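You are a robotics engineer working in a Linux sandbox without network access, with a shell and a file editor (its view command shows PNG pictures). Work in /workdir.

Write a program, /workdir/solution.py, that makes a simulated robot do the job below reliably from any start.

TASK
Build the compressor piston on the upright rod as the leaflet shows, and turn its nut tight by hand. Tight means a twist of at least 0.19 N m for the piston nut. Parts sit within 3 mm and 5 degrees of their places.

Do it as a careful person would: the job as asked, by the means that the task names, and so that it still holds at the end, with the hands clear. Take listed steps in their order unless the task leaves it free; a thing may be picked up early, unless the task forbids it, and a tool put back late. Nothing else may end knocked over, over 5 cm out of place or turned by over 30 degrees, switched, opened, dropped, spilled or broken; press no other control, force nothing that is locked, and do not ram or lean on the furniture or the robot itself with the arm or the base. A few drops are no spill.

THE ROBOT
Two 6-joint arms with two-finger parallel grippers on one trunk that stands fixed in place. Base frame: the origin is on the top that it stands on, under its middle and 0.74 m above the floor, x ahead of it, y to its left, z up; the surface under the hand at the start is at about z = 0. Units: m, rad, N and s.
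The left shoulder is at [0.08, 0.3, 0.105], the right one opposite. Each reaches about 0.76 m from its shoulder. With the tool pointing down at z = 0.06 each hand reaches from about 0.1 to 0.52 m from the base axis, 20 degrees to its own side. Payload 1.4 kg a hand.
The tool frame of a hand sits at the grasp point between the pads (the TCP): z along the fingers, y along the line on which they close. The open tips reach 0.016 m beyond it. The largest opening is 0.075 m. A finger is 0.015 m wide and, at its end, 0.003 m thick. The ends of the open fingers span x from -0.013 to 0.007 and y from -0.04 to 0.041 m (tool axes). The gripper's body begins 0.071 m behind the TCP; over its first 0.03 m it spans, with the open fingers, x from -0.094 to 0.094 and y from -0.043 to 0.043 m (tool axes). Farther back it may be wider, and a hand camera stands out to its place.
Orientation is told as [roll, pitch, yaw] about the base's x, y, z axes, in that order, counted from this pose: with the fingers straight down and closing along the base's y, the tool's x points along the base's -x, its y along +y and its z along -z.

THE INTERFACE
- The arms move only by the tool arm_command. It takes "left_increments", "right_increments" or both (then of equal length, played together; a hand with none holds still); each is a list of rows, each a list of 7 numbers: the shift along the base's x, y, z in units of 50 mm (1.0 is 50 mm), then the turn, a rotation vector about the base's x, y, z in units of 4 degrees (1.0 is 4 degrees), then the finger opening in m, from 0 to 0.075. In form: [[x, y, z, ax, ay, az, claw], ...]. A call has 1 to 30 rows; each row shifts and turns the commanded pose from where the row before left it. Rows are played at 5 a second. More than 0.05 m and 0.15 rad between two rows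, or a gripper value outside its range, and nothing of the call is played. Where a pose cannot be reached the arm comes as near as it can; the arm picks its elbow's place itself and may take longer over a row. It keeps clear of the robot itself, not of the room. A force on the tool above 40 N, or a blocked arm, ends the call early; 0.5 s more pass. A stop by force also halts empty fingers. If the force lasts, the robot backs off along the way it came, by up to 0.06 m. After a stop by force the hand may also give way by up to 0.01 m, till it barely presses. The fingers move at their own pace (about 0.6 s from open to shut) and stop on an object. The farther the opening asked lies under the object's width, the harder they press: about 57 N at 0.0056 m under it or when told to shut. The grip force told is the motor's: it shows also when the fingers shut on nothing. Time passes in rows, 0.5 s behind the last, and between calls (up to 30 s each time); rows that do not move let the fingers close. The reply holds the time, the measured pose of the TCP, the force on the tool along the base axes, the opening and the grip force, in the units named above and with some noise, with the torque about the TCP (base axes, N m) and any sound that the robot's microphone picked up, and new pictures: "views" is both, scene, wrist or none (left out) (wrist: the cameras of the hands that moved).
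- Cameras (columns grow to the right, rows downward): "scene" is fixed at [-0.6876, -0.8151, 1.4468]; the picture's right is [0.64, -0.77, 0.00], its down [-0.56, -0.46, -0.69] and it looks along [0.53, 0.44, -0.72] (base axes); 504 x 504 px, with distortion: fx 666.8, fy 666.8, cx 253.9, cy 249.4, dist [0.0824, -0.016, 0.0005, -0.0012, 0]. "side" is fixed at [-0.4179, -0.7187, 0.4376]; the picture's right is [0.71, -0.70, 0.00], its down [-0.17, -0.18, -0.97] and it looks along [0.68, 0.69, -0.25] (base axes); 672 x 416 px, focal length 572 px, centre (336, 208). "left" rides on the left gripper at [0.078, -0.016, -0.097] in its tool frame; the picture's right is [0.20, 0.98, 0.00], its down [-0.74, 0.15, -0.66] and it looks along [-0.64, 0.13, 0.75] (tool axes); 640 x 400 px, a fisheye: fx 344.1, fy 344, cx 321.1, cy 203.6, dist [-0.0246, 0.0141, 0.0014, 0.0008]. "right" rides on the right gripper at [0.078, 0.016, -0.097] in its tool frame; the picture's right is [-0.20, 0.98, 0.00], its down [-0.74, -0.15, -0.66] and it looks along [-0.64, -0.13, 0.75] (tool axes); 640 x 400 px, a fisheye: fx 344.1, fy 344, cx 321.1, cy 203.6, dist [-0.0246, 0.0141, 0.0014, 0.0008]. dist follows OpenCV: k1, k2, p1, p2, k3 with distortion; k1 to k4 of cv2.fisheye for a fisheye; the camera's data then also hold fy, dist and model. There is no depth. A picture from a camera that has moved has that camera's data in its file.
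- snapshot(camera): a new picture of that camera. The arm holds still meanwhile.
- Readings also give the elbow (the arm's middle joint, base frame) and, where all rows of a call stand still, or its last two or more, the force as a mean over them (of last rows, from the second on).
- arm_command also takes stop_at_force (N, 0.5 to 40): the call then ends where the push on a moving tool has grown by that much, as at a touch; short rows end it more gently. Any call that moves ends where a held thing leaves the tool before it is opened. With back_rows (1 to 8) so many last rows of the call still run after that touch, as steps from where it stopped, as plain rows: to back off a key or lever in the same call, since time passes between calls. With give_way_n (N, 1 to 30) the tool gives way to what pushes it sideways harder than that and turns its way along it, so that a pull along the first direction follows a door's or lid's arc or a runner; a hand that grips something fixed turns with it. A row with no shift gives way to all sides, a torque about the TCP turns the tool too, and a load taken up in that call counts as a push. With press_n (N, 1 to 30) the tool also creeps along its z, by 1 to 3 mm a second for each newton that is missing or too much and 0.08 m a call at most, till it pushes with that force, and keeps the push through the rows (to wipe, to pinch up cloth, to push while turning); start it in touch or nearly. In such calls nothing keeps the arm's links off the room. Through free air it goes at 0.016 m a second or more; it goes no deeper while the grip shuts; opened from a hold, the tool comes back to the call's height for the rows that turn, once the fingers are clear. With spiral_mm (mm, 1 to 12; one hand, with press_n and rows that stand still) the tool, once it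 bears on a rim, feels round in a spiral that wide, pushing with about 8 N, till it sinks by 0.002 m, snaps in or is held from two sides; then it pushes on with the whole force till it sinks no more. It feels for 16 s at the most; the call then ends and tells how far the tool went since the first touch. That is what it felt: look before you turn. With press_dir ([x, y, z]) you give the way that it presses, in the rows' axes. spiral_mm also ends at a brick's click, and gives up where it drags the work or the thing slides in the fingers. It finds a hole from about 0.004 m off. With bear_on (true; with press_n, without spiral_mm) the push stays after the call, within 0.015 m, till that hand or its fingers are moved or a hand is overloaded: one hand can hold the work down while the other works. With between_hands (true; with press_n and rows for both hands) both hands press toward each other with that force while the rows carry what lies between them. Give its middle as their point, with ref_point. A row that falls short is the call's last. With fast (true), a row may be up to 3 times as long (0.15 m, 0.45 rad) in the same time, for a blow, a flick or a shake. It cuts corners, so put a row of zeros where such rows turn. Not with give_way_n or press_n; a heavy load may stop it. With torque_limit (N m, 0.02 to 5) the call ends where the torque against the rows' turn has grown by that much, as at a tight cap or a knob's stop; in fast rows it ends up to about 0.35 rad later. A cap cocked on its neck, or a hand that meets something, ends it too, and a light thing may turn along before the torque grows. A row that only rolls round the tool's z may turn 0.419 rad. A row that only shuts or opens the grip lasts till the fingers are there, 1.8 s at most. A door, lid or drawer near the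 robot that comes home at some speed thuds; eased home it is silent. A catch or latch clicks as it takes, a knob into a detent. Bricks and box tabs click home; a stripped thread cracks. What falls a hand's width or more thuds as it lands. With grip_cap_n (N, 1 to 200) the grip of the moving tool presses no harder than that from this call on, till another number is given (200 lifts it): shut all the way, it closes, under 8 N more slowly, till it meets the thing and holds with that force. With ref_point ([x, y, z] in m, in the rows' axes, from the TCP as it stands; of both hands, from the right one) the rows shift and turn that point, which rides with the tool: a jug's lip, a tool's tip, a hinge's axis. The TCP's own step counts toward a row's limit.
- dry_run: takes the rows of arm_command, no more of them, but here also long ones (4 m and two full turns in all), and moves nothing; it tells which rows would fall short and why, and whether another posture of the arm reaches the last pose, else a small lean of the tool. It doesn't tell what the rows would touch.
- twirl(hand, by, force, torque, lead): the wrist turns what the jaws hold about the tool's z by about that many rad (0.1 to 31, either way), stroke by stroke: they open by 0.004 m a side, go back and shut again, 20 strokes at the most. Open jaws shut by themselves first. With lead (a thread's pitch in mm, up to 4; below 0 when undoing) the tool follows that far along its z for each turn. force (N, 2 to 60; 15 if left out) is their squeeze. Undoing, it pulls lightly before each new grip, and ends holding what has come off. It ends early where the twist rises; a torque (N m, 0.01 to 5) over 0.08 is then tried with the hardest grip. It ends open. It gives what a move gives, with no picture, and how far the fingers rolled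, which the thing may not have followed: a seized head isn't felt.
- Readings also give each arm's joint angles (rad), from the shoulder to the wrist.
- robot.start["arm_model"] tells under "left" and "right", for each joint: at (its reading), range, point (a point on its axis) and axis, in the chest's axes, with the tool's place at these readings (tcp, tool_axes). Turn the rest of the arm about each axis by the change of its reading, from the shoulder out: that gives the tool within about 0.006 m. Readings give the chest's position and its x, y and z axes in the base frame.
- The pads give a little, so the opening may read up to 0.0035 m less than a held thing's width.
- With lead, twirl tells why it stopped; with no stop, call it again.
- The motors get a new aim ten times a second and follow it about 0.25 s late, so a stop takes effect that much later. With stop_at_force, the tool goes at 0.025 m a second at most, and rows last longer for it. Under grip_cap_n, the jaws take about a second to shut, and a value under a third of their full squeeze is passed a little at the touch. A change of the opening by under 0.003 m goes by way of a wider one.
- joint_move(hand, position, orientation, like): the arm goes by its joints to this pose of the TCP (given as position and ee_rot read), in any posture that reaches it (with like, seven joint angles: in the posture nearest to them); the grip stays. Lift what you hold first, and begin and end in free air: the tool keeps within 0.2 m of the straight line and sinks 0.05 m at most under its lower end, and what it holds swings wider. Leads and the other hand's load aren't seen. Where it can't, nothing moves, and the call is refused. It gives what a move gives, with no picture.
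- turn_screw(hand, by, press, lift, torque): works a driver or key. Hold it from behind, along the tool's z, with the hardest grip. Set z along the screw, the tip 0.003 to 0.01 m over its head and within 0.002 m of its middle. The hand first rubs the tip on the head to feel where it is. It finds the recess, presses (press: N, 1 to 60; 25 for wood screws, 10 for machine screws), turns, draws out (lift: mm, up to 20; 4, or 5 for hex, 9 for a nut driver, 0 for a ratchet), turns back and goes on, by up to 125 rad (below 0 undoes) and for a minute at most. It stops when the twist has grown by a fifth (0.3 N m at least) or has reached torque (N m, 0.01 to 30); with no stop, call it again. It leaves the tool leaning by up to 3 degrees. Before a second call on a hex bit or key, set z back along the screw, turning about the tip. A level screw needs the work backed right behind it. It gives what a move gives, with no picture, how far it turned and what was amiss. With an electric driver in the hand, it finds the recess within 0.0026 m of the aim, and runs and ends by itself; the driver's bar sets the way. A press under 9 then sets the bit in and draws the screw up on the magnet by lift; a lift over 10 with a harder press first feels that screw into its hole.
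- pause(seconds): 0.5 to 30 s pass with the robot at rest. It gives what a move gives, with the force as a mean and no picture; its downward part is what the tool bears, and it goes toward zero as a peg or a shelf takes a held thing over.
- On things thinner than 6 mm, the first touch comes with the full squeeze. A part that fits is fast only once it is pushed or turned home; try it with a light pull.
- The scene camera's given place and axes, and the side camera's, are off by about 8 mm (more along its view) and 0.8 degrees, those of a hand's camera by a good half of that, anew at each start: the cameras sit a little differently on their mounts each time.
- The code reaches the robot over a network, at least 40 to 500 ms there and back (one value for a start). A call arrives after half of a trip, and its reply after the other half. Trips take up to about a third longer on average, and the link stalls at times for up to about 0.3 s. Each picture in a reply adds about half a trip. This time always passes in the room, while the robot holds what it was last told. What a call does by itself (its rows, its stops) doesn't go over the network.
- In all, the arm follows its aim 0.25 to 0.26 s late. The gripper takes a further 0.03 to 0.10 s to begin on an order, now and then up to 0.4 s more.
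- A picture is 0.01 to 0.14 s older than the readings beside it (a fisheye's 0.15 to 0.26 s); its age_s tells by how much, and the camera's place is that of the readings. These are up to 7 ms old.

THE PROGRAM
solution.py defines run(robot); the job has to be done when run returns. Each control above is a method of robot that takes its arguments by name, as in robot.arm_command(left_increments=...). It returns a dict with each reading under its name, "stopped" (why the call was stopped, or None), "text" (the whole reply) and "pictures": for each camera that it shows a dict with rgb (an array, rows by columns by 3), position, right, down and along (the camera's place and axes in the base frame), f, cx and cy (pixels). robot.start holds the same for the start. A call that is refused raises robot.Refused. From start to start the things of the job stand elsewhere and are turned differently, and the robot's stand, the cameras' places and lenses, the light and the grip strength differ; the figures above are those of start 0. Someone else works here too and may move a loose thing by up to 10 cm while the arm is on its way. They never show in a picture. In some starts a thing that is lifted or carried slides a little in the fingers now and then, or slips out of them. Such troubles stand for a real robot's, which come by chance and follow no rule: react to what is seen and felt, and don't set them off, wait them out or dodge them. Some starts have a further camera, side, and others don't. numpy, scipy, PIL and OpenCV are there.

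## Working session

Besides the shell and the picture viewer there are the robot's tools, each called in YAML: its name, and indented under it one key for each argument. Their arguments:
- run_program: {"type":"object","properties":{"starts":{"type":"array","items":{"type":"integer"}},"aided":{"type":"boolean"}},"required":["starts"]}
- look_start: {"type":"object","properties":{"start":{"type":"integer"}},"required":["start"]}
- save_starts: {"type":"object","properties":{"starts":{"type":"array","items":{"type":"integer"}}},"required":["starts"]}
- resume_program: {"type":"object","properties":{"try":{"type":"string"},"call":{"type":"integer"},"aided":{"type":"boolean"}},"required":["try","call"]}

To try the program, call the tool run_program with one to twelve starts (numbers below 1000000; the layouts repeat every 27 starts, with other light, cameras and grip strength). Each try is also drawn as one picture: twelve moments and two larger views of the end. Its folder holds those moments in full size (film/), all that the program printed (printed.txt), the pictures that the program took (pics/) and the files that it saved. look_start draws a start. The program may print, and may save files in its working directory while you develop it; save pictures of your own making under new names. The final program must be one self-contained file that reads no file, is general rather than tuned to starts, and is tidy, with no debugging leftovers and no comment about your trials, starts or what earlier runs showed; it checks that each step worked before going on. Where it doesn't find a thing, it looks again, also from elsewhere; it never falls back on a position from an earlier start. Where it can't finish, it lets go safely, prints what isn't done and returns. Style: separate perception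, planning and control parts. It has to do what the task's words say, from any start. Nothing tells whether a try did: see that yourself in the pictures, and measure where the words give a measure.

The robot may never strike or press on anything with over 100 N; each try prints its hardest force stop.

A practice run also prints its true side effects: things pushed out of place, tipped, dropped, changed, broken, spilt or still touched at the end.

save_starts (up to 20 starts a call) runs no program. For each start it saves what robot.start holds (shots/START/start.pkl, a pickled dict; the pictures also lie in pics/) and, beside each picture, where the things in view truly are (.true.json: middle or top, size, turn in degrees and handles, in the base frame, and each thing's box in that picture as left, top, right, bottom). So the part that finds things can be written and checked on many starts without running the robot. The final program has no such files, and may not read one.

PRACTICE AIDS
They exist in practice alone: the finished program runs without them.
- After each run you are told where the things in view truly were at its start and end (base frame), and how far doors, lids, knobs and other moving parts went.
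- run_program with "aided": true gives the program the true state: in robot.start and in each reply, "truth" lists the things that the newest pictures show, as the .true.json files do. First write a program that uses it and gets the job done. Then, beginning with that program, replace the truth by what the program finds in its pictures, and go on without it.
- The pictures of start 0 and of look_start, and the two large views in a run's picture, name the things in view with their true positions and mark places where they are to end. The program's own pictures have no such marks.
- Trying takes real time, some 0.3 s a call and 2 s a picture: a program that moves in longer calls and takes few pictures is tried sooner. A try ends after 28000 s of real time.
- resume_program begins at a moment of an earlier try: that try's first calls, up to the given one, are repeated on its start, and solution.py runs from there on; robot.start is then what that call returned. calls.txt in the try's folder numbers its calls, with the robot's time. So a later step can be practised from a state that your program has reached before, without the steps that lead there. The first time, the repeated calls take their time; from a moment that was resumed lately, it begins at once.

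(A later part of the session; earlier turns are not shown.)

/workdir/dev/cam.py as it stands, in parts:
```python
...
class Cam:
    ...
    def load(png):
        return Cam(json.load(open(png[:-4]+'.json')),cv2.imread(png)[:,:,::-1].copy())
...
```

```bash
cd /workdir; ls; ls dev runs shots | head -100; wc -l dev/*.py
```

```text
dev
pics
runs
shots
solution.py
start0
dev:
ba0.py
ba1.py
base.py
cam.py
errm.py
exp1.py
exp2.py
fing.py
kin.py
m_scene_0.png
m_scene_12.png
m_side_0.png
m_side_12.png
mont.py
poses004.pkl
poses004b.pkl
shapes.py
t.png
t1.py
t2.png
tile.py

runs:
002_start1
003_start0
004_start0
005_start0
006_start0
006_start1
006_start10
006_start11
006_start12
006_start14
006_start17
006_start2
006_start3
006_start4
006_start5
006_start8

shots:
0
1
10
11
12
13
14
15
16
17
18
19
2
3
4
5
6
7
8
9
   47 dev/ba0.py
   60 dev/ba1.py
   38 dev/base.py
   35 dev/cam.py
   30 dev/errm.py
   50 dev/exp1.py
   27 dev/exp2.py
   25 dev/fing.py
   44 dev/kin.py
   21 dev/mont.py
   73 dev/shapes.py
   13 dev/t1.py
   14 dev/tile.py
  477 total
```

```bash
cd /workdir; cat dev/base.py dev/kin.py dev/cam.py dev/shapes.py
```

```text
import numpy as np, pickle, time
from scipy.spatial.transform import Rotation as Rot
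np.set_printoptions(precision=4,suppress=True,linewidth=200)
R0=np.diag([-1.,1,-1])
def rpy(r,p,y): return Rot.from_euler('xyz',[r,p,y]).as_matrix()@R0
def ori(yaw,lean): return rpy(0,-lean,yaw)
LOG=[]
def save(): pickle.dump(LOG,open('log.pkl','wb'))
class Arm:
    def __init__(s,robot,side):
        s.robot=robot; s.side=side; s.r=robot.start
        s.cp=s.p.copy(); s.cR=s.R.copy(); s.w=s.r[side+'_width']; s.w=min(0.075,s.w)
        s.base=np.array([0.06,0.3 if side=='left' else -0.3])
    @property
    def p(s): return np.array(s.r[s.side+'_position'])
    @property
    def R(s): return rpy(*s.r[s.side+'_ee_rot'])
    def az(s,p): return np.arctan2(p[1]-s.base[1],p[0]-s.base[0])
    def rows(s,p,R,w,step=0.03,ang=0.12,hold=0):
        d=np.array(p)-s.cp; rv=Rot.from_matrix(R@s.cR.T).as_rotvec()
        n=max(1,int(np.ceil(max(np.linalg.norm(d)/step,np.linalg.norm(rv)/ang))))
        return [[*(d/n/0.05),*(np.degrees(rv)/n/4),w]]*n+[[0,0,0,0,0,0,w]]*hold
    def go(s,p=None,R=None,w=None,step=0.03,hold=0,tag='',**kw):
        p=s.cp if p is None else np.array(p,float); R=s.cR if R is None else R; w=s.w if w is None else w
        rows=[[float(v) for v in r] for r in s.rows(p,R,w,step,hold=hold)]
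        for i in range(0,len(rows),30):
            k=dict(kw)
            if i+30<len(rows): k.pop('views',None)
            s.r=s.robot.arm_command(**{s.side+'_increments':rows[i:i+30]},**k)
        s.cp=p; s.cR=R; s.w=w
        e=np.degrees(Rot.from_matrix(s.R@R.T).as_rotvec())
        extra=[l for l in s.r['text'].split('\n') if not l.startswith(('time_s','left_','right_','chest','left joints','right joints'))]
        print(len(LOG),tag,s.side[0],'t',s.r['time_s'],'cmd',np.round(p,4),'err',np.round((s.p-p)*1000,1),'rot',np.round(e,2),'F',s.r[s.side+'_force'],'T',s.r[s.side+'_wrist_torque'],'w',s.r[s.side+'_width'],s.r[s.side+'_grasp_force'],s.r['stopped'] or '',extra or '')
        LOG.append(dict(s.r,side=s.side,cp=p,cR=R,tag=tag))
        if s.r['stopped'] or any('reach' in l for l in extra): s.cp=s.p.copy(); s.cR=s.R.copy()
        return s.r
    def snap(s,tag=''):
        r=s.robot.snapshot(camera=s.side); LOG.append(dict(r,side=s.side,cp=s.cp,cR=s.cR,tag=tag)); return r
import numpy as np,pickle
from scipy.spatial.transform import Rotation as Rot
R0=np.diag([-1.,1,-1])
def rpy(r,p,y): return Rot.from_euler('xyz',[r,p,y]).as_matrix()@R0
class Kin:
    def __init__(s,m,chest=(0,0,0.105)):
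        idx=[0,1,3,4,5,6]
        s.at=np.array(m['at'])[idx]; s.rng=np.array(m['range'])[idx]; s.pt=np.array(m['point'])[idx]+chest
        s.ax=np.array(m['axis'])[idx]; s.ax/=np.linalg.norm(s.ax,axis=1)[:,None]
        s.tcp=np.array(m['tcp'])+chest; s.Rt=np.array(m['tool_axes']).T
    def fk(s,q,jac=False):
        R=np.eye(3); t=np.zeros(3); A=[];P=[]
        for i in range(6):
            A.append(R@s.ax[i]); P.append(R@s.pt[i]+t)
            Ri=Rot.from_rotvec(s.ax[i]*(q[i]-s.at[i])).as_matrix()
            t=t+R@(s.pt[i]-Ri@s.pt[i]); R=R@Ri
        p=R@s.tcp+t
        if jac:
            A=np.array(A);P=np.array(P)
            return p,R@s.Rt,np.vstack([np.cross(A,p-P).T,A.T]),P
        return p,R@s.Rt
    def ik(s,p,R,q=None):
        q=s.at.copy() if q is None else q.copy()
        for it in range(60):
            pp,RR,J,_=s.fk(q,True)
            e=np.r_[p-pp,Rot.from_matrix(R@RR.T).as_rotvec()]
            if np.linalg.norm(e)<1e-5: return q
            dq=np.linalg.solve(J.T@J+1e-5*np.eye(6),J.T@e); m=np.abs(dq).max()
            q+=dq*min(1,0.3/m)
        return None
    def margin(s,q): return np.minimum(q-s.rng[:,0],s.rng[:,1]-q)
if __name__=='__main__':
    d=pickle.load(open('shots/0/start.pkl','rb'))
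    k=Kin(d['arm_model']['left'])
    np.set_printoptions(precision=3,suppress=True,linewidth=200)
    print(k.fk(np.array([0.613, 0.965, 0.321, 1.269, 1.766, 0.298])))
    for pt in [0,-0.1,-0.2,-0.3,-0.5,-0.8]:
      print('pitch',pt)
      for r in [0.15,0.2,0.25,0.3,0.35,0.4,0.45,0.5,0.55,0.6]:
        ok=[]
        for z in np.arange(0.0,0.5,0.01):
            q=k.ik(np.array([0.06+r,0.3,z]),rpy(0,pt,0))
            if q is not None and k.margin(q).min()>0: ok.append(z)
        print('  r',r,(min(ok),max(ok)) if ok else None)
import numpy as np,cv2,json
from scipy.spatial.transform import Rotation as Rot
class Cam:
    def __init__(s,d,rgb=None):
        s.d=d; s.p=np.array(d['position'],float); R=np.array([d['right'],d['down'],d['along']],float).T
        u,_,v=np.linalg.svd(R); s.R=u@v
        s.f=np.array([d['f'],d.get('fy',d['f'])]); s.c=np.array([d['cx'],d['cy']])
        s.model=d.get('model'); s.k=np.array(d.get('dist',[0]*5),float); s.rgb=d.get('rgb',rgb)
    @staticmethod
    def load(png):
        return Cam(json.load(open(png[:-4]+'.json')),cv2.imread(png)[:,:,::-1].copy())
    def projc(s,X):
        X=np.asarray(X,float)
        if s.model=='fisheye':
            r=np.hypot(X[...,0],X[...,1])+1e-12; t=np.arctan2(r,X[...,2]); t2=t*t; k=s.k
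            td=t*(1+t2*(k[0]+t2*(k[1]+t2*(k[2]+t2*k[3]))))
            return X[...,:2]*(td/r)[...,None]*s.f+s.c
        x=X[...,0]/X[...,2]; y=X[...,1]/X[...,2]; r2=x*x+y*y; k=s.k
        g=1+r2*(k[0]+r2*(k[1]+r2*k[4]))
        return np.stack([x*g+2*k[2]*x*y+k[3]*(r2+2*x*x),y*g+k[2]*(r2+2*y*y)+2*k[3]*x*y],-1)*s.f+s.c
    def proj(s,X): return s.projc((np.asarray(X,float)-s.p)@s.R)
    def rayc(s,uv):
        m=(np.asarray(uv,float)-s.c)/s.f
        if s.model=='fisheye':
            td=np.linalg.norm(m,axis=-1)+1e-12; t=td.copy(); k=s.k
            for _ in range(12):
                t2=t*t; t=td/(1+t2*(k[0]+t2*(k[1]+t2*(k[2]+t2*k[3]))))
            return np.concatenate([m*(np.sin(t)/td)[...,None],np.cos(t)[...,None]],-1)
        n=m.copy()
        for _ in range(12):
            n=n+m-(s.projc(np.concatenate([n,np.ones(n.shape[:-1]+(1,))],-1))-s.c)/s.f
        v=np.concatenate([n,np.ones(n.shape[:-1]+(1,))],-1); return v/np.linalg.norm(v,axis=-1,keepdims=True)
    def ray(s,uv): return s.rayc(uv)@s.R.T
    def onz(s,uv,z):
        d=s.ray(uv); return s.p+d*((z-s.p[2])/d[...,2])[...,None]
import numpy as np,cv2
from scipy.spatial.transform import Rotation as Rot
from cam import Cam
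EPS=0.00025
def _slab(P,D,z0,z1):
    dz=np.where(np.abs(D[:,2])<1e-9,1e-9,D[:,2]); a=(z0+EPS-P[:,2])/dz; b=(z1-EPS-P[:,2])/dz
    return np.maximum(np.minimum(a,b),0),np.minimum(np.maximum(a,b),1)
class Tube:
    def __init__(s,r,z0,z1,bore=0.,at=(0,0),rims=(1,1),sides=True): s.r,s.z0,s.z1,s.bore,s.at,s.rims,s.sides=r,z0,z1,bore,np.array([*at,0.]),rims,sides
    def hides(s,P,eye):
        D=eye-P; P=P-s.at; t0,t1=_slab(P,D,s.z0,s.z1)
        rad=lambda t:np.hypot(P[:,0]+t*D[:,0],P[:,1]+t*D[:,1])
        tm=np.clip(-(P[:,0]*D[:,0]+P[:,1]*D[:,1])/(D[:,0]**2+D[:,1]**2+1e-12),t0,t1)
        return (t1>t0)&(rad(tm)<s.r-EPS)&(np.maximum(rad(t0),rad(t1))>s.bore+EPS*(s.bore>0))
    def edges(s,eye,step,n=None):
        P=[];T=[]
        for r in (s.r,s.bore):
            if r<=0: continue
            k=max(10,int(round(2*np.pi*r/step))) if n is None else n
            a=np.arange(k)*2*np.pi/k
            for z,on in zip((s.z0,s.z1),s.rims):
                if on: P.append(np.c_[r*np.cos(a),r*np.sin(a),np.full(k,z)]); T.append(np.c_[-np.sin(a),np.cos(a),0*a])
        e=eye-s.at; d=np.hypot(e[0],e[1])
        if d>s.r and s.sides:
            k=max(1,int(round((s.z1-s.z0)/step))) if n is None else n//3
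            z=s.z0+(np.arange(k)+.5)/k*(s.z1-s.z0)
            for sg in (1,-1):
                a=np.arctan2(e[1],e[0])+sg*np.arccos(s.r/d)
                P.append(np.c_[np.full(k,s.r*np.cos(a)),np.full(k,s.r*np.sin(a)),z]); T.append(np.tile([0,0,1.],(k,1)))
        return np.vstack(P)+s.at,np.vstack(T)
class Prism:
    def __init__(s,poly,z0,z1): s.poly,s.z0,s.z1=np.array(poly,float),z0,z1
    def hides(s,P,eye):
        D=eye-P; t0,t1=_slab(P,D,s.z0,s.z1)
        for a,b in zip(s.poly,np.roll(s.poly,-1,0)):
            n=np.array([b[1]-a[1],a[0]-b[0]]); n/=np.linalg.norm(n)
            h=(P[:,:2]-a)@n+EPS; d=D[:,:2]@n; t=-h/np.where(np.abs(d)<1e-12,1e-12,d)
            t0=np.where(d<0,np.maximum(t0,t),t0); t1=np.where(d>=0,np.minimum(t1,t),t1)
        return t1>t0
    def edges(s,eye,step,n=None):
        P=[];T=[]
        for a,b in zip(s.poly,np.roll(s.poly,-1,0)):
            for u,v in (([*a,s.z0],[*b,s.z0]),([*a,s.z1],[*b,s.z1]),([*a,s.z0],[*a,s.z1])):
                u=np.array(u);v=np.array(v); L=np.linalg.norm(v-u); k=max(1,int(round(L/step))) if n is None else (n//2 if u[2]==v[2] else 3)
                P.append(u+np.outer((np.arange(k)+.5)/k,v-u)); T.append(np.tile((v-u)/L,(k,1)))
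        return np.vstack(P),np.vstack(T)
def rect(hx,hy,cx=0,cy=0): return [(cx+hx,cy+hy),(cx-hx,cy+hy),(cx-hx,cy-hy),(cx+hx,cy-hy)]
def hexa(af): a=np.arange(6)*np.pi/3; return np.c_[np.cos(a),np.sin(a)]*af/np.sqrt(3)
def outline(solids,eye,step,n=None):
    E=[s.edges(eye,step,n) for s in solids]; P=np.vstack([e[0] for e in E]); T=np.vstack([e[1] for e in E])
    return P,T
def hidden(solids,P,eye):
    h=np.zeros(len(P),bool)
    for s in solids: h|=s.hides(P,eye)
    return h
def feat(rgb): return np.sqrt(rgb.astype(np.float32)/255+0.02)
def samp(img,uv):
    uv=uv.astype(np.float32); return cv2.remap(img,uv[...,0],uv[...,1],cv2.INTER_LINEAR,borderMode=cv2.BORDER_REPLICATE)
def find_edges(F,uv,n,rng):
    k=np.arange(-rng-1.5,rng+1.6,0.5); t=np.c_[-n[:,1],n[:,0]]
    pr=sum(samp(F,uv[:,None]+k[None,:,None]*n[:,None]+o*t[:,None]) for o in (-1,0,1))/3
    g=np.linalg.norm(pr[:,4:]-pr[:,:-4],axis=-1)/2; k=k[2:-2]
    pk=(g[:,1:-1]>=g[:,:-2])&(g[:,1:-1]>=g[:,2:])
    sc=g[:,1:-1]*pk*np.exp(-.5*(k[1:-1]/(0.6*rng))**2); i=sc.argmax(1)+1; r=np.arange(len(uv))
    a,b,c=g[r,i-1],g[r,i],g[r,i+1]
    off=k[i]+0.5*np.clip(0.5*(a-c)/np.minimum(a-2*b+c,-1e-9),-.5,.5)
    return off,b*(sc.max(1)>0)
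def finger_mask(rgb_shape,side,w=0.075):
    m=np.zeros(rgb_shape[:2],np.uint8)
    if side=='left': polys=[[(100,0),(105,50),(125,100),(215,235),(232,235),(242,210),(258,58),(310,55),(325,28),(440,40),(432,130),(404,268),(420,270),(565,130),(568,105),(520,30),(520,0)]]
    else: polys=[[(125,0),(120,30),(76,65),(78,90),(218,245),(232,243),(205,130),(190,18),(315,12),(330,28),(385,30),(398,190),(406,215),(422,212),(510,75),(532,20),(532,0)]]
    for p in polys: cv2.fillPoly(m,[np.array(p,np.int32)],1)
    return cv2.dilate(m,np.ones((7,7),np.uint8))[::-1,::-1].copy()
```

```bash
cd /workdir; cat dev/exp1.py dev/exp2.py dev/errm.py dev/tile.py; python -c "
import pickle,numpy as np
L=pickle.load(open('runs/006_start0/log.pkl','rb'))
print(len(L)); print(L[0].keys()); print(L[0]['text'][:1500]); print(L[0]['arm_model']); print(L[1].keys()); print(L[1]['pictures'].keys()); print({k:v for k,v in L[1]['pictures']['left'].items() if k!='rgb'}); print(L[1]['truth'])
"
```

```text
OFF={'left':np.radians([0.24,0.12,0.62,-0.72,-0.63,-2.32]),'right':np.radians([0.97,-1.,1.57,-2.15,0.14,2.14])}
TIP=np.array([0.0055,0,0.016]); ROD=np.array([0.285,-0.0498,0]); UP=np.array([0,0,1.])
class TArm(Arm):
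    def __init__(s,robot,side):
        super().__init__(robot,side); s.k=Kin(MODEL[side])
    @property
    def q(s): return np.array(s.r[s.side+'_joint angles'])[[0,1,3,4,5,6]]
    def true(s):
        a,A=s.k.fk(s.q); b,B=s.k.fk(s.q+OFF[s.side]); R=B@A.T@s.R
        return s.p+b-a+R@TIP,R
    def aim(s,tip,R):
        q=s.k.ik(tip-R@TIP,R,s.q); return s.k.fk(q-OFF[s.side])
    def to(s,tip,R,w=None,fix=0,tol=0.0006,**kw):
        tip=np.array(tip,float); p,Q=s.aim(tip,R); s.go(p,Q,w,**kw)
        for i in range(fix):
            t,T=s.true()
            if np.abs(t-tip).max()<tol: break
            s.go(s.cp+(tip-t),Rot.from_rotvec(Rot.from_matrix(R@T.T).as_rotvec()*0.7).as_matrix()@s.cR,tag='fix')
        t,T=s.true(); print('     tip',t,'e',np.round((t-tip)*1000,1),np.degrees(Rot.from_matrix(T@R.T).as_rotvec()).round(1))
def near(r,xy):
    return [(t['name'],t['centre'],t['tilt'],t['yaw'],t['foot_top_z']) for t in r.get('truth',[]) if np.hypot(*(np.array(t['centre'][:2])-xy[:2]))<0.03]
def pick(a,xy,h,lean,az=None):
    az=a.az(xy) if az is None else az; R=ori(az,lean); f=np.array([np.cos(az),np.sin(az),0]); c=np.array([*xy,0])-0.001*f
    a.to(c+0.21*UP,R,0.075); a.to(c+(h+0.035)*UP,R,fix=1,views='wrist')
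    a.to(c+h*UP,R,step=0.01,fix=2); a.go(hold=1,views='wrist'); a.go(w=0,hold=2,tag='close')
    t,T=a.true(); print('  closed at',(t-c)*1000)
    a.to(c+0.21*UP,R,views='wrist'); print(near(a.r,c)); return np.array([*xy,0])-t,az
def place(a,off,az0,lean,seat,obs):
    az=a.az(ROD); R=ori(az,lean); off=Rot.from_euler('z',az-az0).as_matrix()@off
    a.to(ROD+0.195*UP-off,R); a.to(ROD+0.178*UP-off,R,step=0.01,fix=3); a.snap(); print(near(LOG[-1],ROD)); obs.snap()
    z=0.178
    while z>seat-0.003:
        z=max(z-0.012,seat-0.0031); a.go(a.cp-[0,0,0.012 if z>seat-0.003 else 0.006],step=0.003,tag='down'); t,T=a.true(); print('     bottom',(t+off-ROD)*1000)
    obs.snap(); print(near(LOG[-1],ROD)); a.go(w=0.075,hold=1,views='wrist'); print(near(a.r,ROD))
    a.to(ROD+0.21*UP-0.03*np.array([np.cos(az),np.sin(az),0]),R); obs.snap(); print(near(LOG[-1],ROD))
def watch(a):
    az=a.az(ROD); a.to(ROD+0.14*UP-0.13*np.array([np.cos(az),np.sin(az),0]),ori(az,0.6),0.075)
def run(robot):
    global MODEL
    MODEL=robot.start['arm_model']
    LOG.append(dict(robot.start,side='start'))
    L=TArm(robot,'left'); Rr=TArm(robot,'right')
    for a in (L,Rr): a.go([0.38,a.base[1],0.15],ori(0,0.6))
    try:
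        watch(Rr)
        off,az=pick(L,(0.418,0.012),0.012,0.73); place(L,off,az,0.73,0.066,Rr); watch(L)
        off,az=pick(Rr,(0.256,-0.178),0.006,0.73,0.3); place(Rr,off,az,0.73,0.071,L)
        off,az=pick(Rr,(0.408,-0.235),0.0065,0.6); place(Rr,off,az,0.6,0.086,L); watch(Rr)
        off,az=pick(L,(0.349,0.096),0.001,0.6); place(L,off,az,0.6,0.091,Rr)
    finally: save()
def both(robot,arms,poses,views='wrist',hold=1):
    rows=[]
    n=max(len(a.rows(p,R,0.075,step=0.04,ang=0.14)) for a,(p,R) in zip(arms,poses))
    kw={}
    for a,(p,R) in zip(arms,poses):
        d=np.array(p)-a.cp; rv=Rot.from_matrix(R@a.cR.T).as_rotvec()
        kw[a.side+'_increments']=[[float(v) for v in (*(d/n/0.05),*(np.degrees(rv)/n/4),0.075)]]*n+[[0,0,0,0,0,0,0.075]]*hold
        a.cp=np.array(p); a.cR=R
    r=robot.arm_command(views=views,**kw); LOG.append(dict(r,side='both'))
    for a in arms: a.r=r
    print([l for l in r['text'].split('\n') if 'reach' in l],r['stopped'],[np.round((a.p-a.cp)*1000) for a in arms])
def run(robot):
    LOG.append(dict(robot.start,side='start'))
    L=Arm(robot,'left'); Rr=Arm(robot,'right')
    for az,r,z,lean,dy in [(0.3,0.3,0.17,0.2,0),(0.4,0.19,0.16,0,0.1),(-0.15,0.17,0.14,-0.05,0),(-0.7,0.17,0.16,0.05,0),(-1.1,0.17,0.15,0,-0.5),(-0.75,0.22,0.24,0.4,0),(-0.2,0.3,0.22,0.35,0),(0.2,0.36,0.08,0.6,0)]:
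        both(robot,(L,Rr),[([0.06+r*np.cos(az),sg*(0.3+r*np.sin(az)),z],ori(sg*(az+dy),lean)) for sg in (1,-1)])
    if abs(robot.start['pictures']['scene']['position'][0]+0.6876)<0.001:
        out=[]
        for lean in (0,0.3,0.6,0.73):
          for dy in (0,0.5,1.0,-0.5):
            for z in (0.02,0.08,0.2):
                rows=L.rows([0.42,0.3,z],ori(dy,lean),0.075,step=1,ang=3)
                rows+=[[-0.2,0,0,0,0,0,0.075]]*29
                t=robot.dry_run(left_increments=[[float(v) for v in r] for r in rows])
                out.append((lean,dy,z,t['text']))
        pickle.dump(out,open('dry.pkl','wb')); print(t); print(out[20])
    save()
import sys,pickle; sys.path.insert(0,'dev')
from shapes import *
from kin import Kin,rpy
from scipy.optimize import least_squares
np.set_printoptions(precision=2,suppress=True,linewidth=200)
L=pickle.load(open('runs/004_start0/log.pkl','rb')); PS=pickle.load(open('dev/poses004b.pkl','rb'))
for side in ('left','right'):
    k=Kin(L[0]['arm_model'][side]); rows=[]
    for i,s,p,R,_ in PS:
        if s!=side or i==0: continue
        c=Cam(L[i]['pictures'][s]); q=np.array(L[i][s+'_joint angles'])[[0,1,3,4,5,6]]
        tp,tR,J,P=k.fk(q,True); rp=np.array(L[i][s+'_position']); rR=rpy(*L[i][s+'_ee_rot'])
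        if not rows: print('mount',rR.T@(c.p-rp)*1000,(rR.T@c.R).round(3).tolist())
        # gravity torques
        ms=[(1.4,(P[1]+P[2])/2,1),(1.0,(P[2]+P[3])/2,2),(.45,P[4],3),(.4,P[5],4),(.6,(P[5]*2+tp)/3,5)]
        tau=np.array([sum(J[3:,j]@np.cross(x-P[j],[0,0,-9.81*m]) for m,x,l in ms if l>=j) for j in range(6)])
        Jc=np.vstack([np.cross(J[3:].T,c.p-P).T,J[3:]])
        e=np.r_[p+[0,0,0.0012]-c.p,Rot.from_matrix(R@c.R.T).as_rotvec()]
        rows.append((i,e,Jc,rR,tau,(tp-rp)*1000))
    print(side,'fk err',np.abs([r[5] for r in rows]).max(0))
    W=np.r_[[1/.0005]*3,[1/np.radians(.15)]*3]
    for mode in (0,1):
        A=[];b=[]
        for i,e,Jc,rR,tau,_ in rows:
            M=np.zeros((6,6)); M[:3,:3]=rR; M[3:,3:]=rR
            A.append(np.c_[Jc,M,Jc*tau*mode]*W[:,None]); b.append(e*W)
        A=np.vstack(A); b=np.concatenate(b); pr=np.r_[[.03]*6,[.003]*3,[.006]*3,[.01]*6]
        x=np.linalg.solve(A.T@A+np.diag(1/pr**2),A.T@b); r=(b-A@x).reshape(-1,6)/W*np.r_[[1000]*3,[57.3]*3]
        print(' q',np.degrees(x[:6]),'m',x[6:9]*1000,np.degrees(x[9:12]),'c',np.degrees(x[12:]),'rms',r.std(0))
    for row,rr in zip(rows,r): print('  ',row[0],rr,row[4])
import sys,cv2,numpy as np
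# tile.py out cols scale files...
out=sys.argv[1]; cols=int(sys.argv[2]); sc=float(sys.argv[3]); fs=sys.argv[4:]
ims=[]
for f in fs:
    im=cv2.imread(f)
    if 'left' in f.split('/')[-1] or 'right' in f.split('/')[-1]: im=im[::-1,::-1].copy()
    im=cv2.resize(im,None,fx=sc,fy=sc,interpolation=cv2.INTER_CUBIC if sc>1 else cv2.INTER_AREA)
    cv2.putText(im,f.split('/')[-1][:-4],(4,14),0,0.5,(0,255,255),1); ims.append(im)
h=max(i.shape[0] for i in ims); w=max(i.shape[1] for i in ims)
rows=(len(ims)+cols-1)//cols
M=np.zeros((rows*h,cols*w,3),np.uint8)
for k,i in enumerate(ims): M[k//cols*h:k//cols*h+i.shape[0],k%cols*w:k%cols*w+i.shape[1]]=i
cv2.imwrite(out,M)
9
dict_keys(['stopped', 'text', 'time_s', 'left_position', 'left_ee_rot', 'left_force', 'left_wrist_torque', 'left_width', 'left_grasp_force', 'left_joint angles', 'left_elbow', 'right_position', 'right_ee_rot', 'right_force', 'right_wrist_torque', 'right_width', 'right_grasp_force', 'right_joint angles', 'right_elbow', 'chest position', 'chest axes', 'truth', 'pictures', 'arm_model', 'side'])
time_s: 0.0
left_position: [0.3968, 0.2963, 0.1102]
left_ee_rot: [-0.005, 0.024, 0.0]
left_force: [0.1, -0.7, -0.1]
left_wrist_torque: [0.0, 0.0, 0.03]
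left_width: 0.075
left_grasp_force: 0.1
left_joint angles: [0.007, 0.45, 0.0, 1.335, 1.382, 1.566, 0.007]
left_elbow: [0.1958, 0.301, 0.3417]
right_position: [0.3967, -0.2968, 0.1189]
right_ee_rot: [0.004, 0.039, 0.0]
right_force: [-0.1, 0.0, -0.4]
right_wrist_torque: [0.02, 0.0, -0.02]
right_width: 0.0751
right_grasp_force: 0.1
right_joint angles: [0.007, 0.464, 0.0, 1.283, 1.435, 1.567, 0.007]
right_elbow: [0.1995, -0.2988, 0.3422]
chest position: [-0.0001, 0.0001, 0.105]
chest axes: [[1.0, 0.0, 0.0], [0.0, 1.0, 0.0], [0.0, 0.0, 1.0]]
{'left': {'at': [0.0075, 0.44942, 0.0, 1.33518, 1.38195, 1.56556, 0.00681], 'range': [[-2.58309, 3.01942], [-1.53589, 2.05949], [0.0, 0.0], [0.03491, 3.05433], [-1.53589, 1.53589], [0.03491, 3.10669], [-2.05949, 2.05949]], 'point': [[0.06, 0.3, -0.0409], [0.08, 0.2998, 0.0], [0.08, 0.2998, 0.0], [0.1947, 0.299, 0.2378], [0.4468, 0.2971, 0.2445], [0.4845, 0.2968, 0.1695], [0.4441, 0.2969, 0.1352]], 'axis': [[0.0, 0.0, -1.0], [0.0075, 1.0, 0.0], [0.0, 0.0, 0.0], [0.0075, 1.0, 0.0], [0.0075, 1.0, 0.0], [0.9997, -0.0075, -0.0249], [0.0249, 0.005, 0.9997]], 'slides': [False, False, False, False, False, False, False], 'tcp': [0.3969, 0.2963, 0.0053], 'tool_axes': [[-0.9997, 0.0007, 0.0249], [0.0006, 1.0, -0.005], [-0.0249, -0.005, -0.9997]]}, 'right': {'at': [0.00698, 0.46461, 0.0, 1.28229, 1.43396, 1.56678, 0.00628], 'range': [[-2.58309, 3.01942], [-1.53589, 2.05949], [0.0, 0.0], [0.03491, 3.05433], [-1.53589, 1.53589], [0.03491, 3.10669], [-2.05949, 2.05949]], 'point': [[0.06, -0.3, -0.0409], [0.08, -0.2998, 0.0], [0.08, -0.2998, 0.0], [0.1983, -0.299, 0.2361], [0.45, -0.2973, 0.2522], [0.4866, -0.297, 0.1767], [0.4457, -0.2972, 0.143]], 'axis': [[0.0, 0.0, 1.0], [-0.007, 1.0, 0.0], [0.0, 0.0, 0.0], [-0.007, 1.0, 0.0], [-0.007, 1.0, 0.0], [-0.9992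, -0.007, 0.0392], [-0.0393, 0.0037, -0.9992]], 'slides': [False, False, False, False, False, False, False], 'tcp': [0.3966, -0.2967, 0.0138], 'tool_axes': [[-0.9992, -0.0007, 0.0393], [-0.0005, 1.0, 0.0037], [-0.0393, 0.0037, -0.9992]]}}
dict_keys(['stopped', 'text', 'time_s', 'left_position', 'left_ee_rot', 'left_force', 'left_wrist_torque', 'left_width', 'left_grasp_force', 'left_joint angles', 'left_elbow', 'right_position', 'right_ee_rot', 'right_force', 'right_wrist_torque', 'right_width', 'right_grasp_force', 'right_joint angles', 'right_elbow', "left joints allow a turn about the tool's z of", "right joints allow a turn about the tool's z of", 'chest position', 'chest axes', 'truth', 'pictures', 'side'])
dict_keys(['right', 'left'])
{'position': array([0.2618, 0.3455, 0.247 ]), 'right': array([-0.4782,  0.8775, -0.036 ]), 'down': array([0.5257, 0.3189, 0.7885]), 'along': array([ 0.7035,  0.3581, -0.6139]), 'f': 344.1, 'cx': 321.1, 'cy': 203.6, 'fy': 344.0, 'dist': array([-0.0246,  0.0141,  0.0014,  0.0008]), 'model': 'fisheye', 'age_s': 0.172}
[{'name': 'tall carrier', 'centre': [0.418, 0.012, 0.01], 'size': [0.05, 0.05, 0.02], 'yaw': -158.0, 'tilt': 0, 'foot_top_z': [0.0, 0.02]}, {'name': 'rider band', 'centre': [0.256, -0.178, 0.007], 'size': [0.052, 0.052, 0.014], 'yaw': 163.0, 'tilt': 0, 'foot_top_z': [0.0, 0.014]}, {'name': 'short carrier', 'centre': [0.2, -0.024, 0.007], 'size': [0.05, 0.05, 0.013], 'yaw': -172.0, 'tilt': 0, 'foot_top_z': [0.0, 0.013]}, {'name': 'sealing ring', 'centre': [0.168, 0.098, 0.004], 'size': [0.052, 0.052, 0.008], 'yaw': 91.0, 'tilt': 0, 'foot_top_z': [0.0, 0.008]}, {'name': 'short carrier', 'centre': [0.406, -0.105, 0.007], 'size': [0.05, 0.05, 0.013], 'yaw': 146.0, 'tilt': 0, 'foot_top_z': [0.0, 0.013]}, {'name': 'sealing ring',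 'centre': [0.349, 0.096, 0.004], 'size': [0.052, 0.052, 0.008], 'yaw': -121.0, 'tilt': 0, 'foot_top_z': [0.0, 0.008]}, {'name': 'short carrier', 'centre': [0.408, -0.235, 0.007], 'size': [0.05, 0.05, 0.013], 'yaw': -79.0, 'tilt': 0, 'foot_top_z': [0.0, 0.013]}, {'name': 'breaker ring', 'centre': [0.394, 0.267, 0.004], 'size': [0.052, 0.052, 0.008], 'yaw': -23.0, 'tilt': 0, 'foot_top_z': [0.0, 0.008]}, {'name': 'tall carrier', 'centre': [0.44, -0.346, 0.01], 'size': [0.05, 0.05, 0.02], 'yaw': -171.0, 'tilt': 0, 'foot_top_z': [0.0, 0.02]}, {'name': 'rider band', 'centre': [0.089, -0.103, 0.007], 'size': [0.052, 0.052, 0.014], 'yaw': 33.0, 'tilt': 0, 'foot_top_z': [0.0, 0.014]}, {'name': 'end plate', 'centre': [0.244, 0.16, 0.005], 'size': [0.05, 0.05, 0.009], 'yaw': 91.0, 'tilt': 0, 'foot_top_z': [0.0, 0.009]}, {'name': 'piston nut', 'centre': [0.225, -0.311, 0.007], 'size': [0.028, 0.024, 0.013], 'yaw': 5.0, 'tilt': 0, 'foot_top_z': [0.0, 0.013]}, {'name': 'leaflet', 'centre': [0.61, 0.054, 0.133], 'size': [0.42, 0.193, 0.265], 'yaw': -97.0, 'tilt': 0, 'foot_top_z': [0.0, 0.265]}]
```

View /workdir/start0/pics/000_side.png

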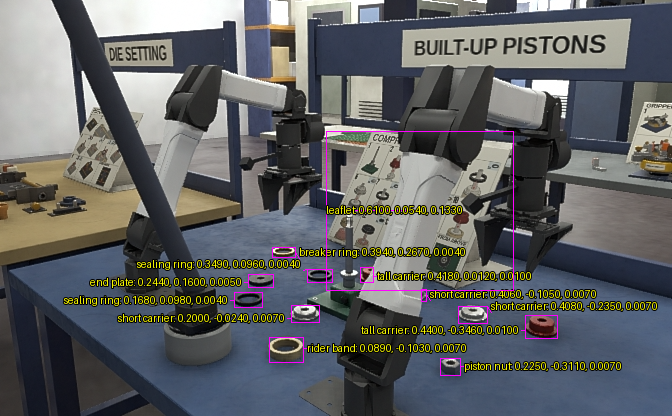

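```bash
cd /workdir; ls runs/006_start11 runs/006_start11/pics | head -60; python dev/tile.py dev/t.png 4 0.6 $(ls runs/006_start11/pics/*_left.png | tail -8) $(ls runs/006_start11/pics/*_right.png | tail -8)
```

```text
runs/006_start11:
calls.txt
film
film.png
log.pkl
pics
printed.txt
solution.py

runs/006_start11/pics:
000_left.json
000_left.png
000_right.json
000_right.png
000_scene.json
000_scene.png
000_side.json
000_side.png
001_left.json
001_left.png
001_right.json
001_right.png
002_left.json
002_left.png
002_right.json
002_right.png
003_left.json
003_left.png
003_right.json
003_right.png
005_left.json
005_left.png
005_right.json
005_right.png
006_left.json
006_left.png
006_right.json
006_right.png
007_left.json
007_left.png
007_right.json
007_right.png
009_left.json
009_left.png
009_right.json
009_right.png
010_left.json
010_left.png
010_right.json
010_right.png
```

View /workdir/dev/t.png

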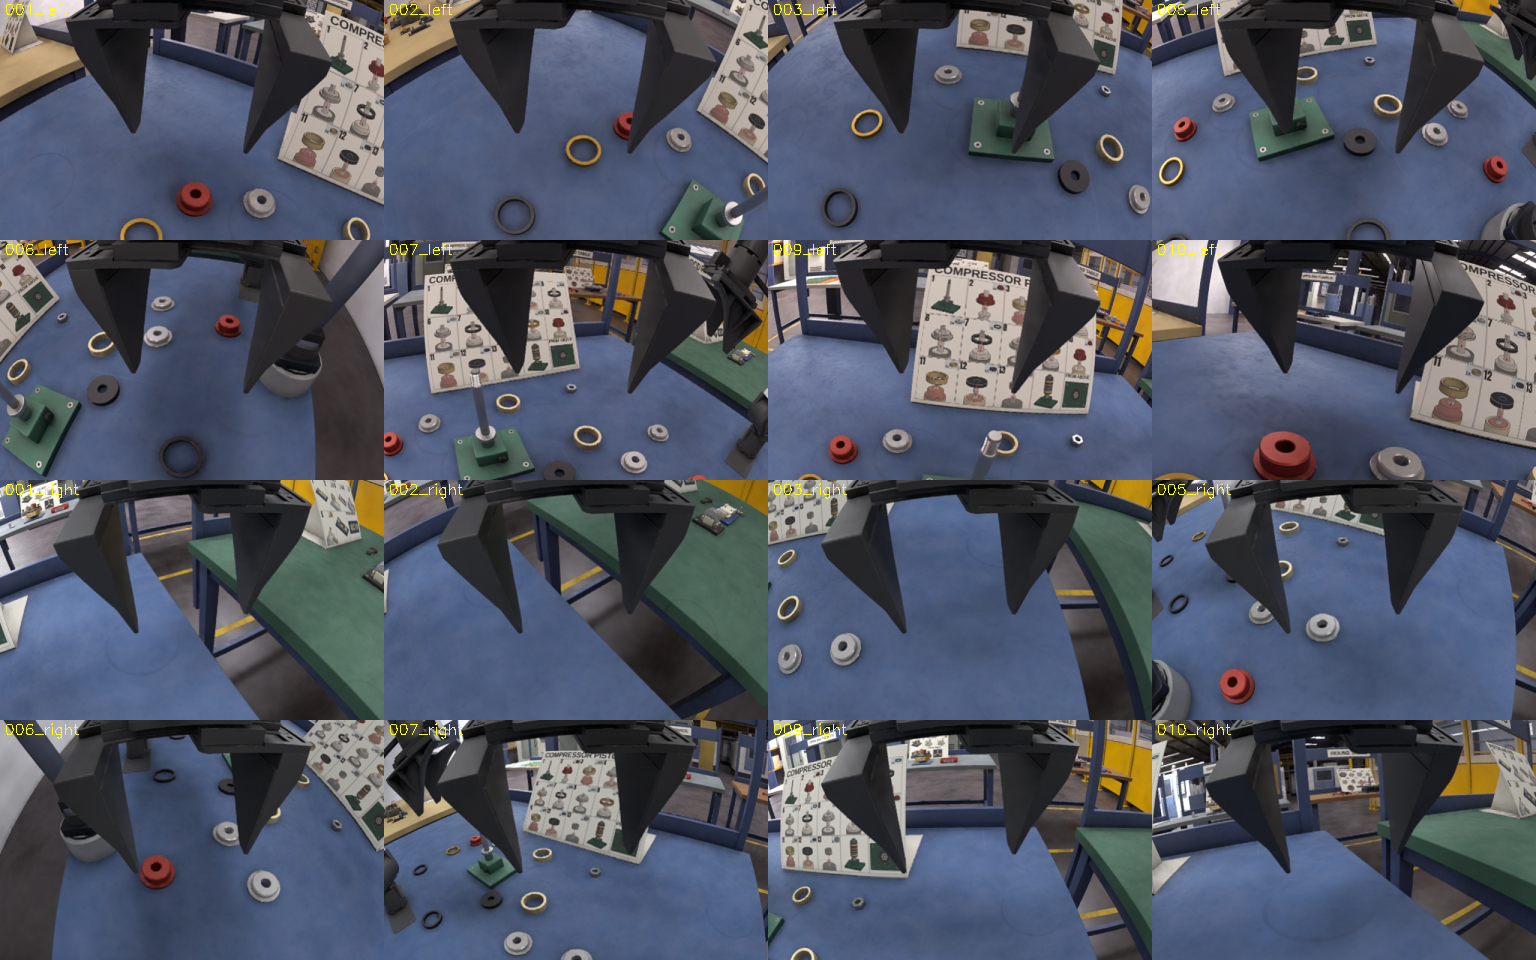

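```bash
cd /workdir; cat dev/fing.py; python - <<'E'
import pickle,numpy as np,cv2
L=pickle.load(open('runs/004_start0/log.pkl','rb'))
for i,r in enumerate(L):
    for s,p in r.get('pictures',{}).items():
        if s in('left','right'): print(i,s,r.get(s+'_width'),end=' | ')
L=pickle.load(open('runs/006_start11/log.pkl','rb'))
ims=np.array([r['pictures']['left']['rgb'] for r in L]).astype(float)
m=ims.mean(0)[::-1,::-1]
m=(np.clip(m/160,0,1)**0.6*255).astype(np.uint8)[:290,80:600]
cv2.imwrite('dev/t.png',cv2.resize(m[:,:,::-1],None,fx=3,fy=3,interpolation=cv2.INTER_CUBIC))
E
```

```text
import sys,pickle; sys.path.insert(0,'dev')
from shapes import *
from kin import rpy
from scipy.optimize import least_squares
np.set_printoptions(precision=1,suppress=True,linewidth=200)
L=pickle.load(open('runs/004_start0/log.pkl','rb'))
c=Cam(L[83]['pictures']['left'])
ms=[(rpy(*r['left_ee_rot']).T@(np.array(r['pictures']['left']['position'])-r['left_position']),rpy(*r['left_ee_rot']).T@Cam(r['pictures']['left']).R) for r in L if 'left' in r.get('pictures',{})]
print(np.array([m[0] for m in ms]).mean(0)*1000,np.array([m[0] for m in ms]).std(0)*1000); Rm=Rot.from_matrix([m[1] for m in ms]).mean().as_matrix(); print(Rm.round(4).tolist())
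c.p=np.array([m[0] for m in ms]).mean(0)+np.array([-.5,-.45,-.8])/1000; c.R=Rot.from_rotvec(np.radians([-.08,-.48,.1])).as_matrix()@Rm
V={'A1':((109,36),(165,31)),'A2':((131,100),(183,97)),'A3':((194,186),(249,192)),'A4':((221,228),(270.5,238)),'A5':((226,227),(276,237.5)),'A6':((234,207),(283,218)),'A8':((300,36),(400,49)),'A9':((189,37),(272,36)),'A10':((170,80),(240,83)),
'B1':((562,110),(483,89)),'B2':((494,93),(402,69)),'B3':((553,133),(475,117)),'B4':((449,223),(383,212)),'B5':((416,262),(360,254)),'B6':((410,261),(354,253)),'B7':((478,113),(394,99))}
for k,(a,b) in V.items():
    sg=1 if k[0]=='A' else -1
    f=lambda x:np.r_[c.proj(x+[0,sg*.0375,0])-(np.array([639,399])-a),c.proj(x+[0,sg*.01515,0])-(np.array([639,399])-b)]
    r=least_squares(f,[0,0,0.],x_scale=1e-3); print(k,r.x*1000,r.fun)
# side view
PS={(i,s):(p,R) for i,s,p,R,e in pickle.load(open('dev/poses004b.pkl','rb'))}
cr=Cam(L[79]['pictures']['right']); cr.p,cr.R=PS[79,'right']
pl,Rl=PS[83,'left']
from kin import Kin
k=Kin(L[0]['arm_model']['left']); q=np.array(L[79]['left_joint angles'])[[0,1,3,4,5,6]]
tp,tR=k.fk(q+np.radians([0.24,0.12,0.62,-0.72,-0.63,-2.32])); tp=tp-[0,0,.0012]
for name,(x,y),yy in [('tip a',(140,602),-.0375),('tip b',(174,600),-.0375),('knee',(283,418),-.0375),('far low',(407,348),-.045),('far up',(403,303),-.045),('plate',(120,380),-.06),('cyl l',(160,280),0),('cyl r',(305,265),0),('cyl top',(145,65),0),('motor',(450,130),0),('motor2',(320,152),0),('blk',(360,232),0)]:
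    u=np.array([639-(170+x/2.5-.5),399-(y/2.5-.5)]); d=tR.T@cr.ray(u); o=tR.T@(cr.p-tp); print(name,(o+d*(yy-o[1])/d[1])*1000)
0 right 0.0751 | 0 left 0.075 | 4 right 0.0751 | 5 right 0.0751 | 6 right 0.0751 | 7 right 0.0751 | 8 right 0.0751 | 9 right 0.0751 | 10 right 0.0751 | 11 right 0.0751 | 12 right 0.0751 | 13 right 0.0751 | 14 right 0.0751 | 15 right 0.0751 | 67 left 0.075 | 68 left 0.075 | 69 left 0.075 | 70 left 0.075 | 71 left 0.075 | 72 left 0.075 | 73 left 0.075 | 74 left 0.075 | 75 left 0.075 | 79 right 0.0751 | 80 left 0.0303 | 81 right None | 82 left 0.0001 | 83 left 0.075 | 84 right None | 
```

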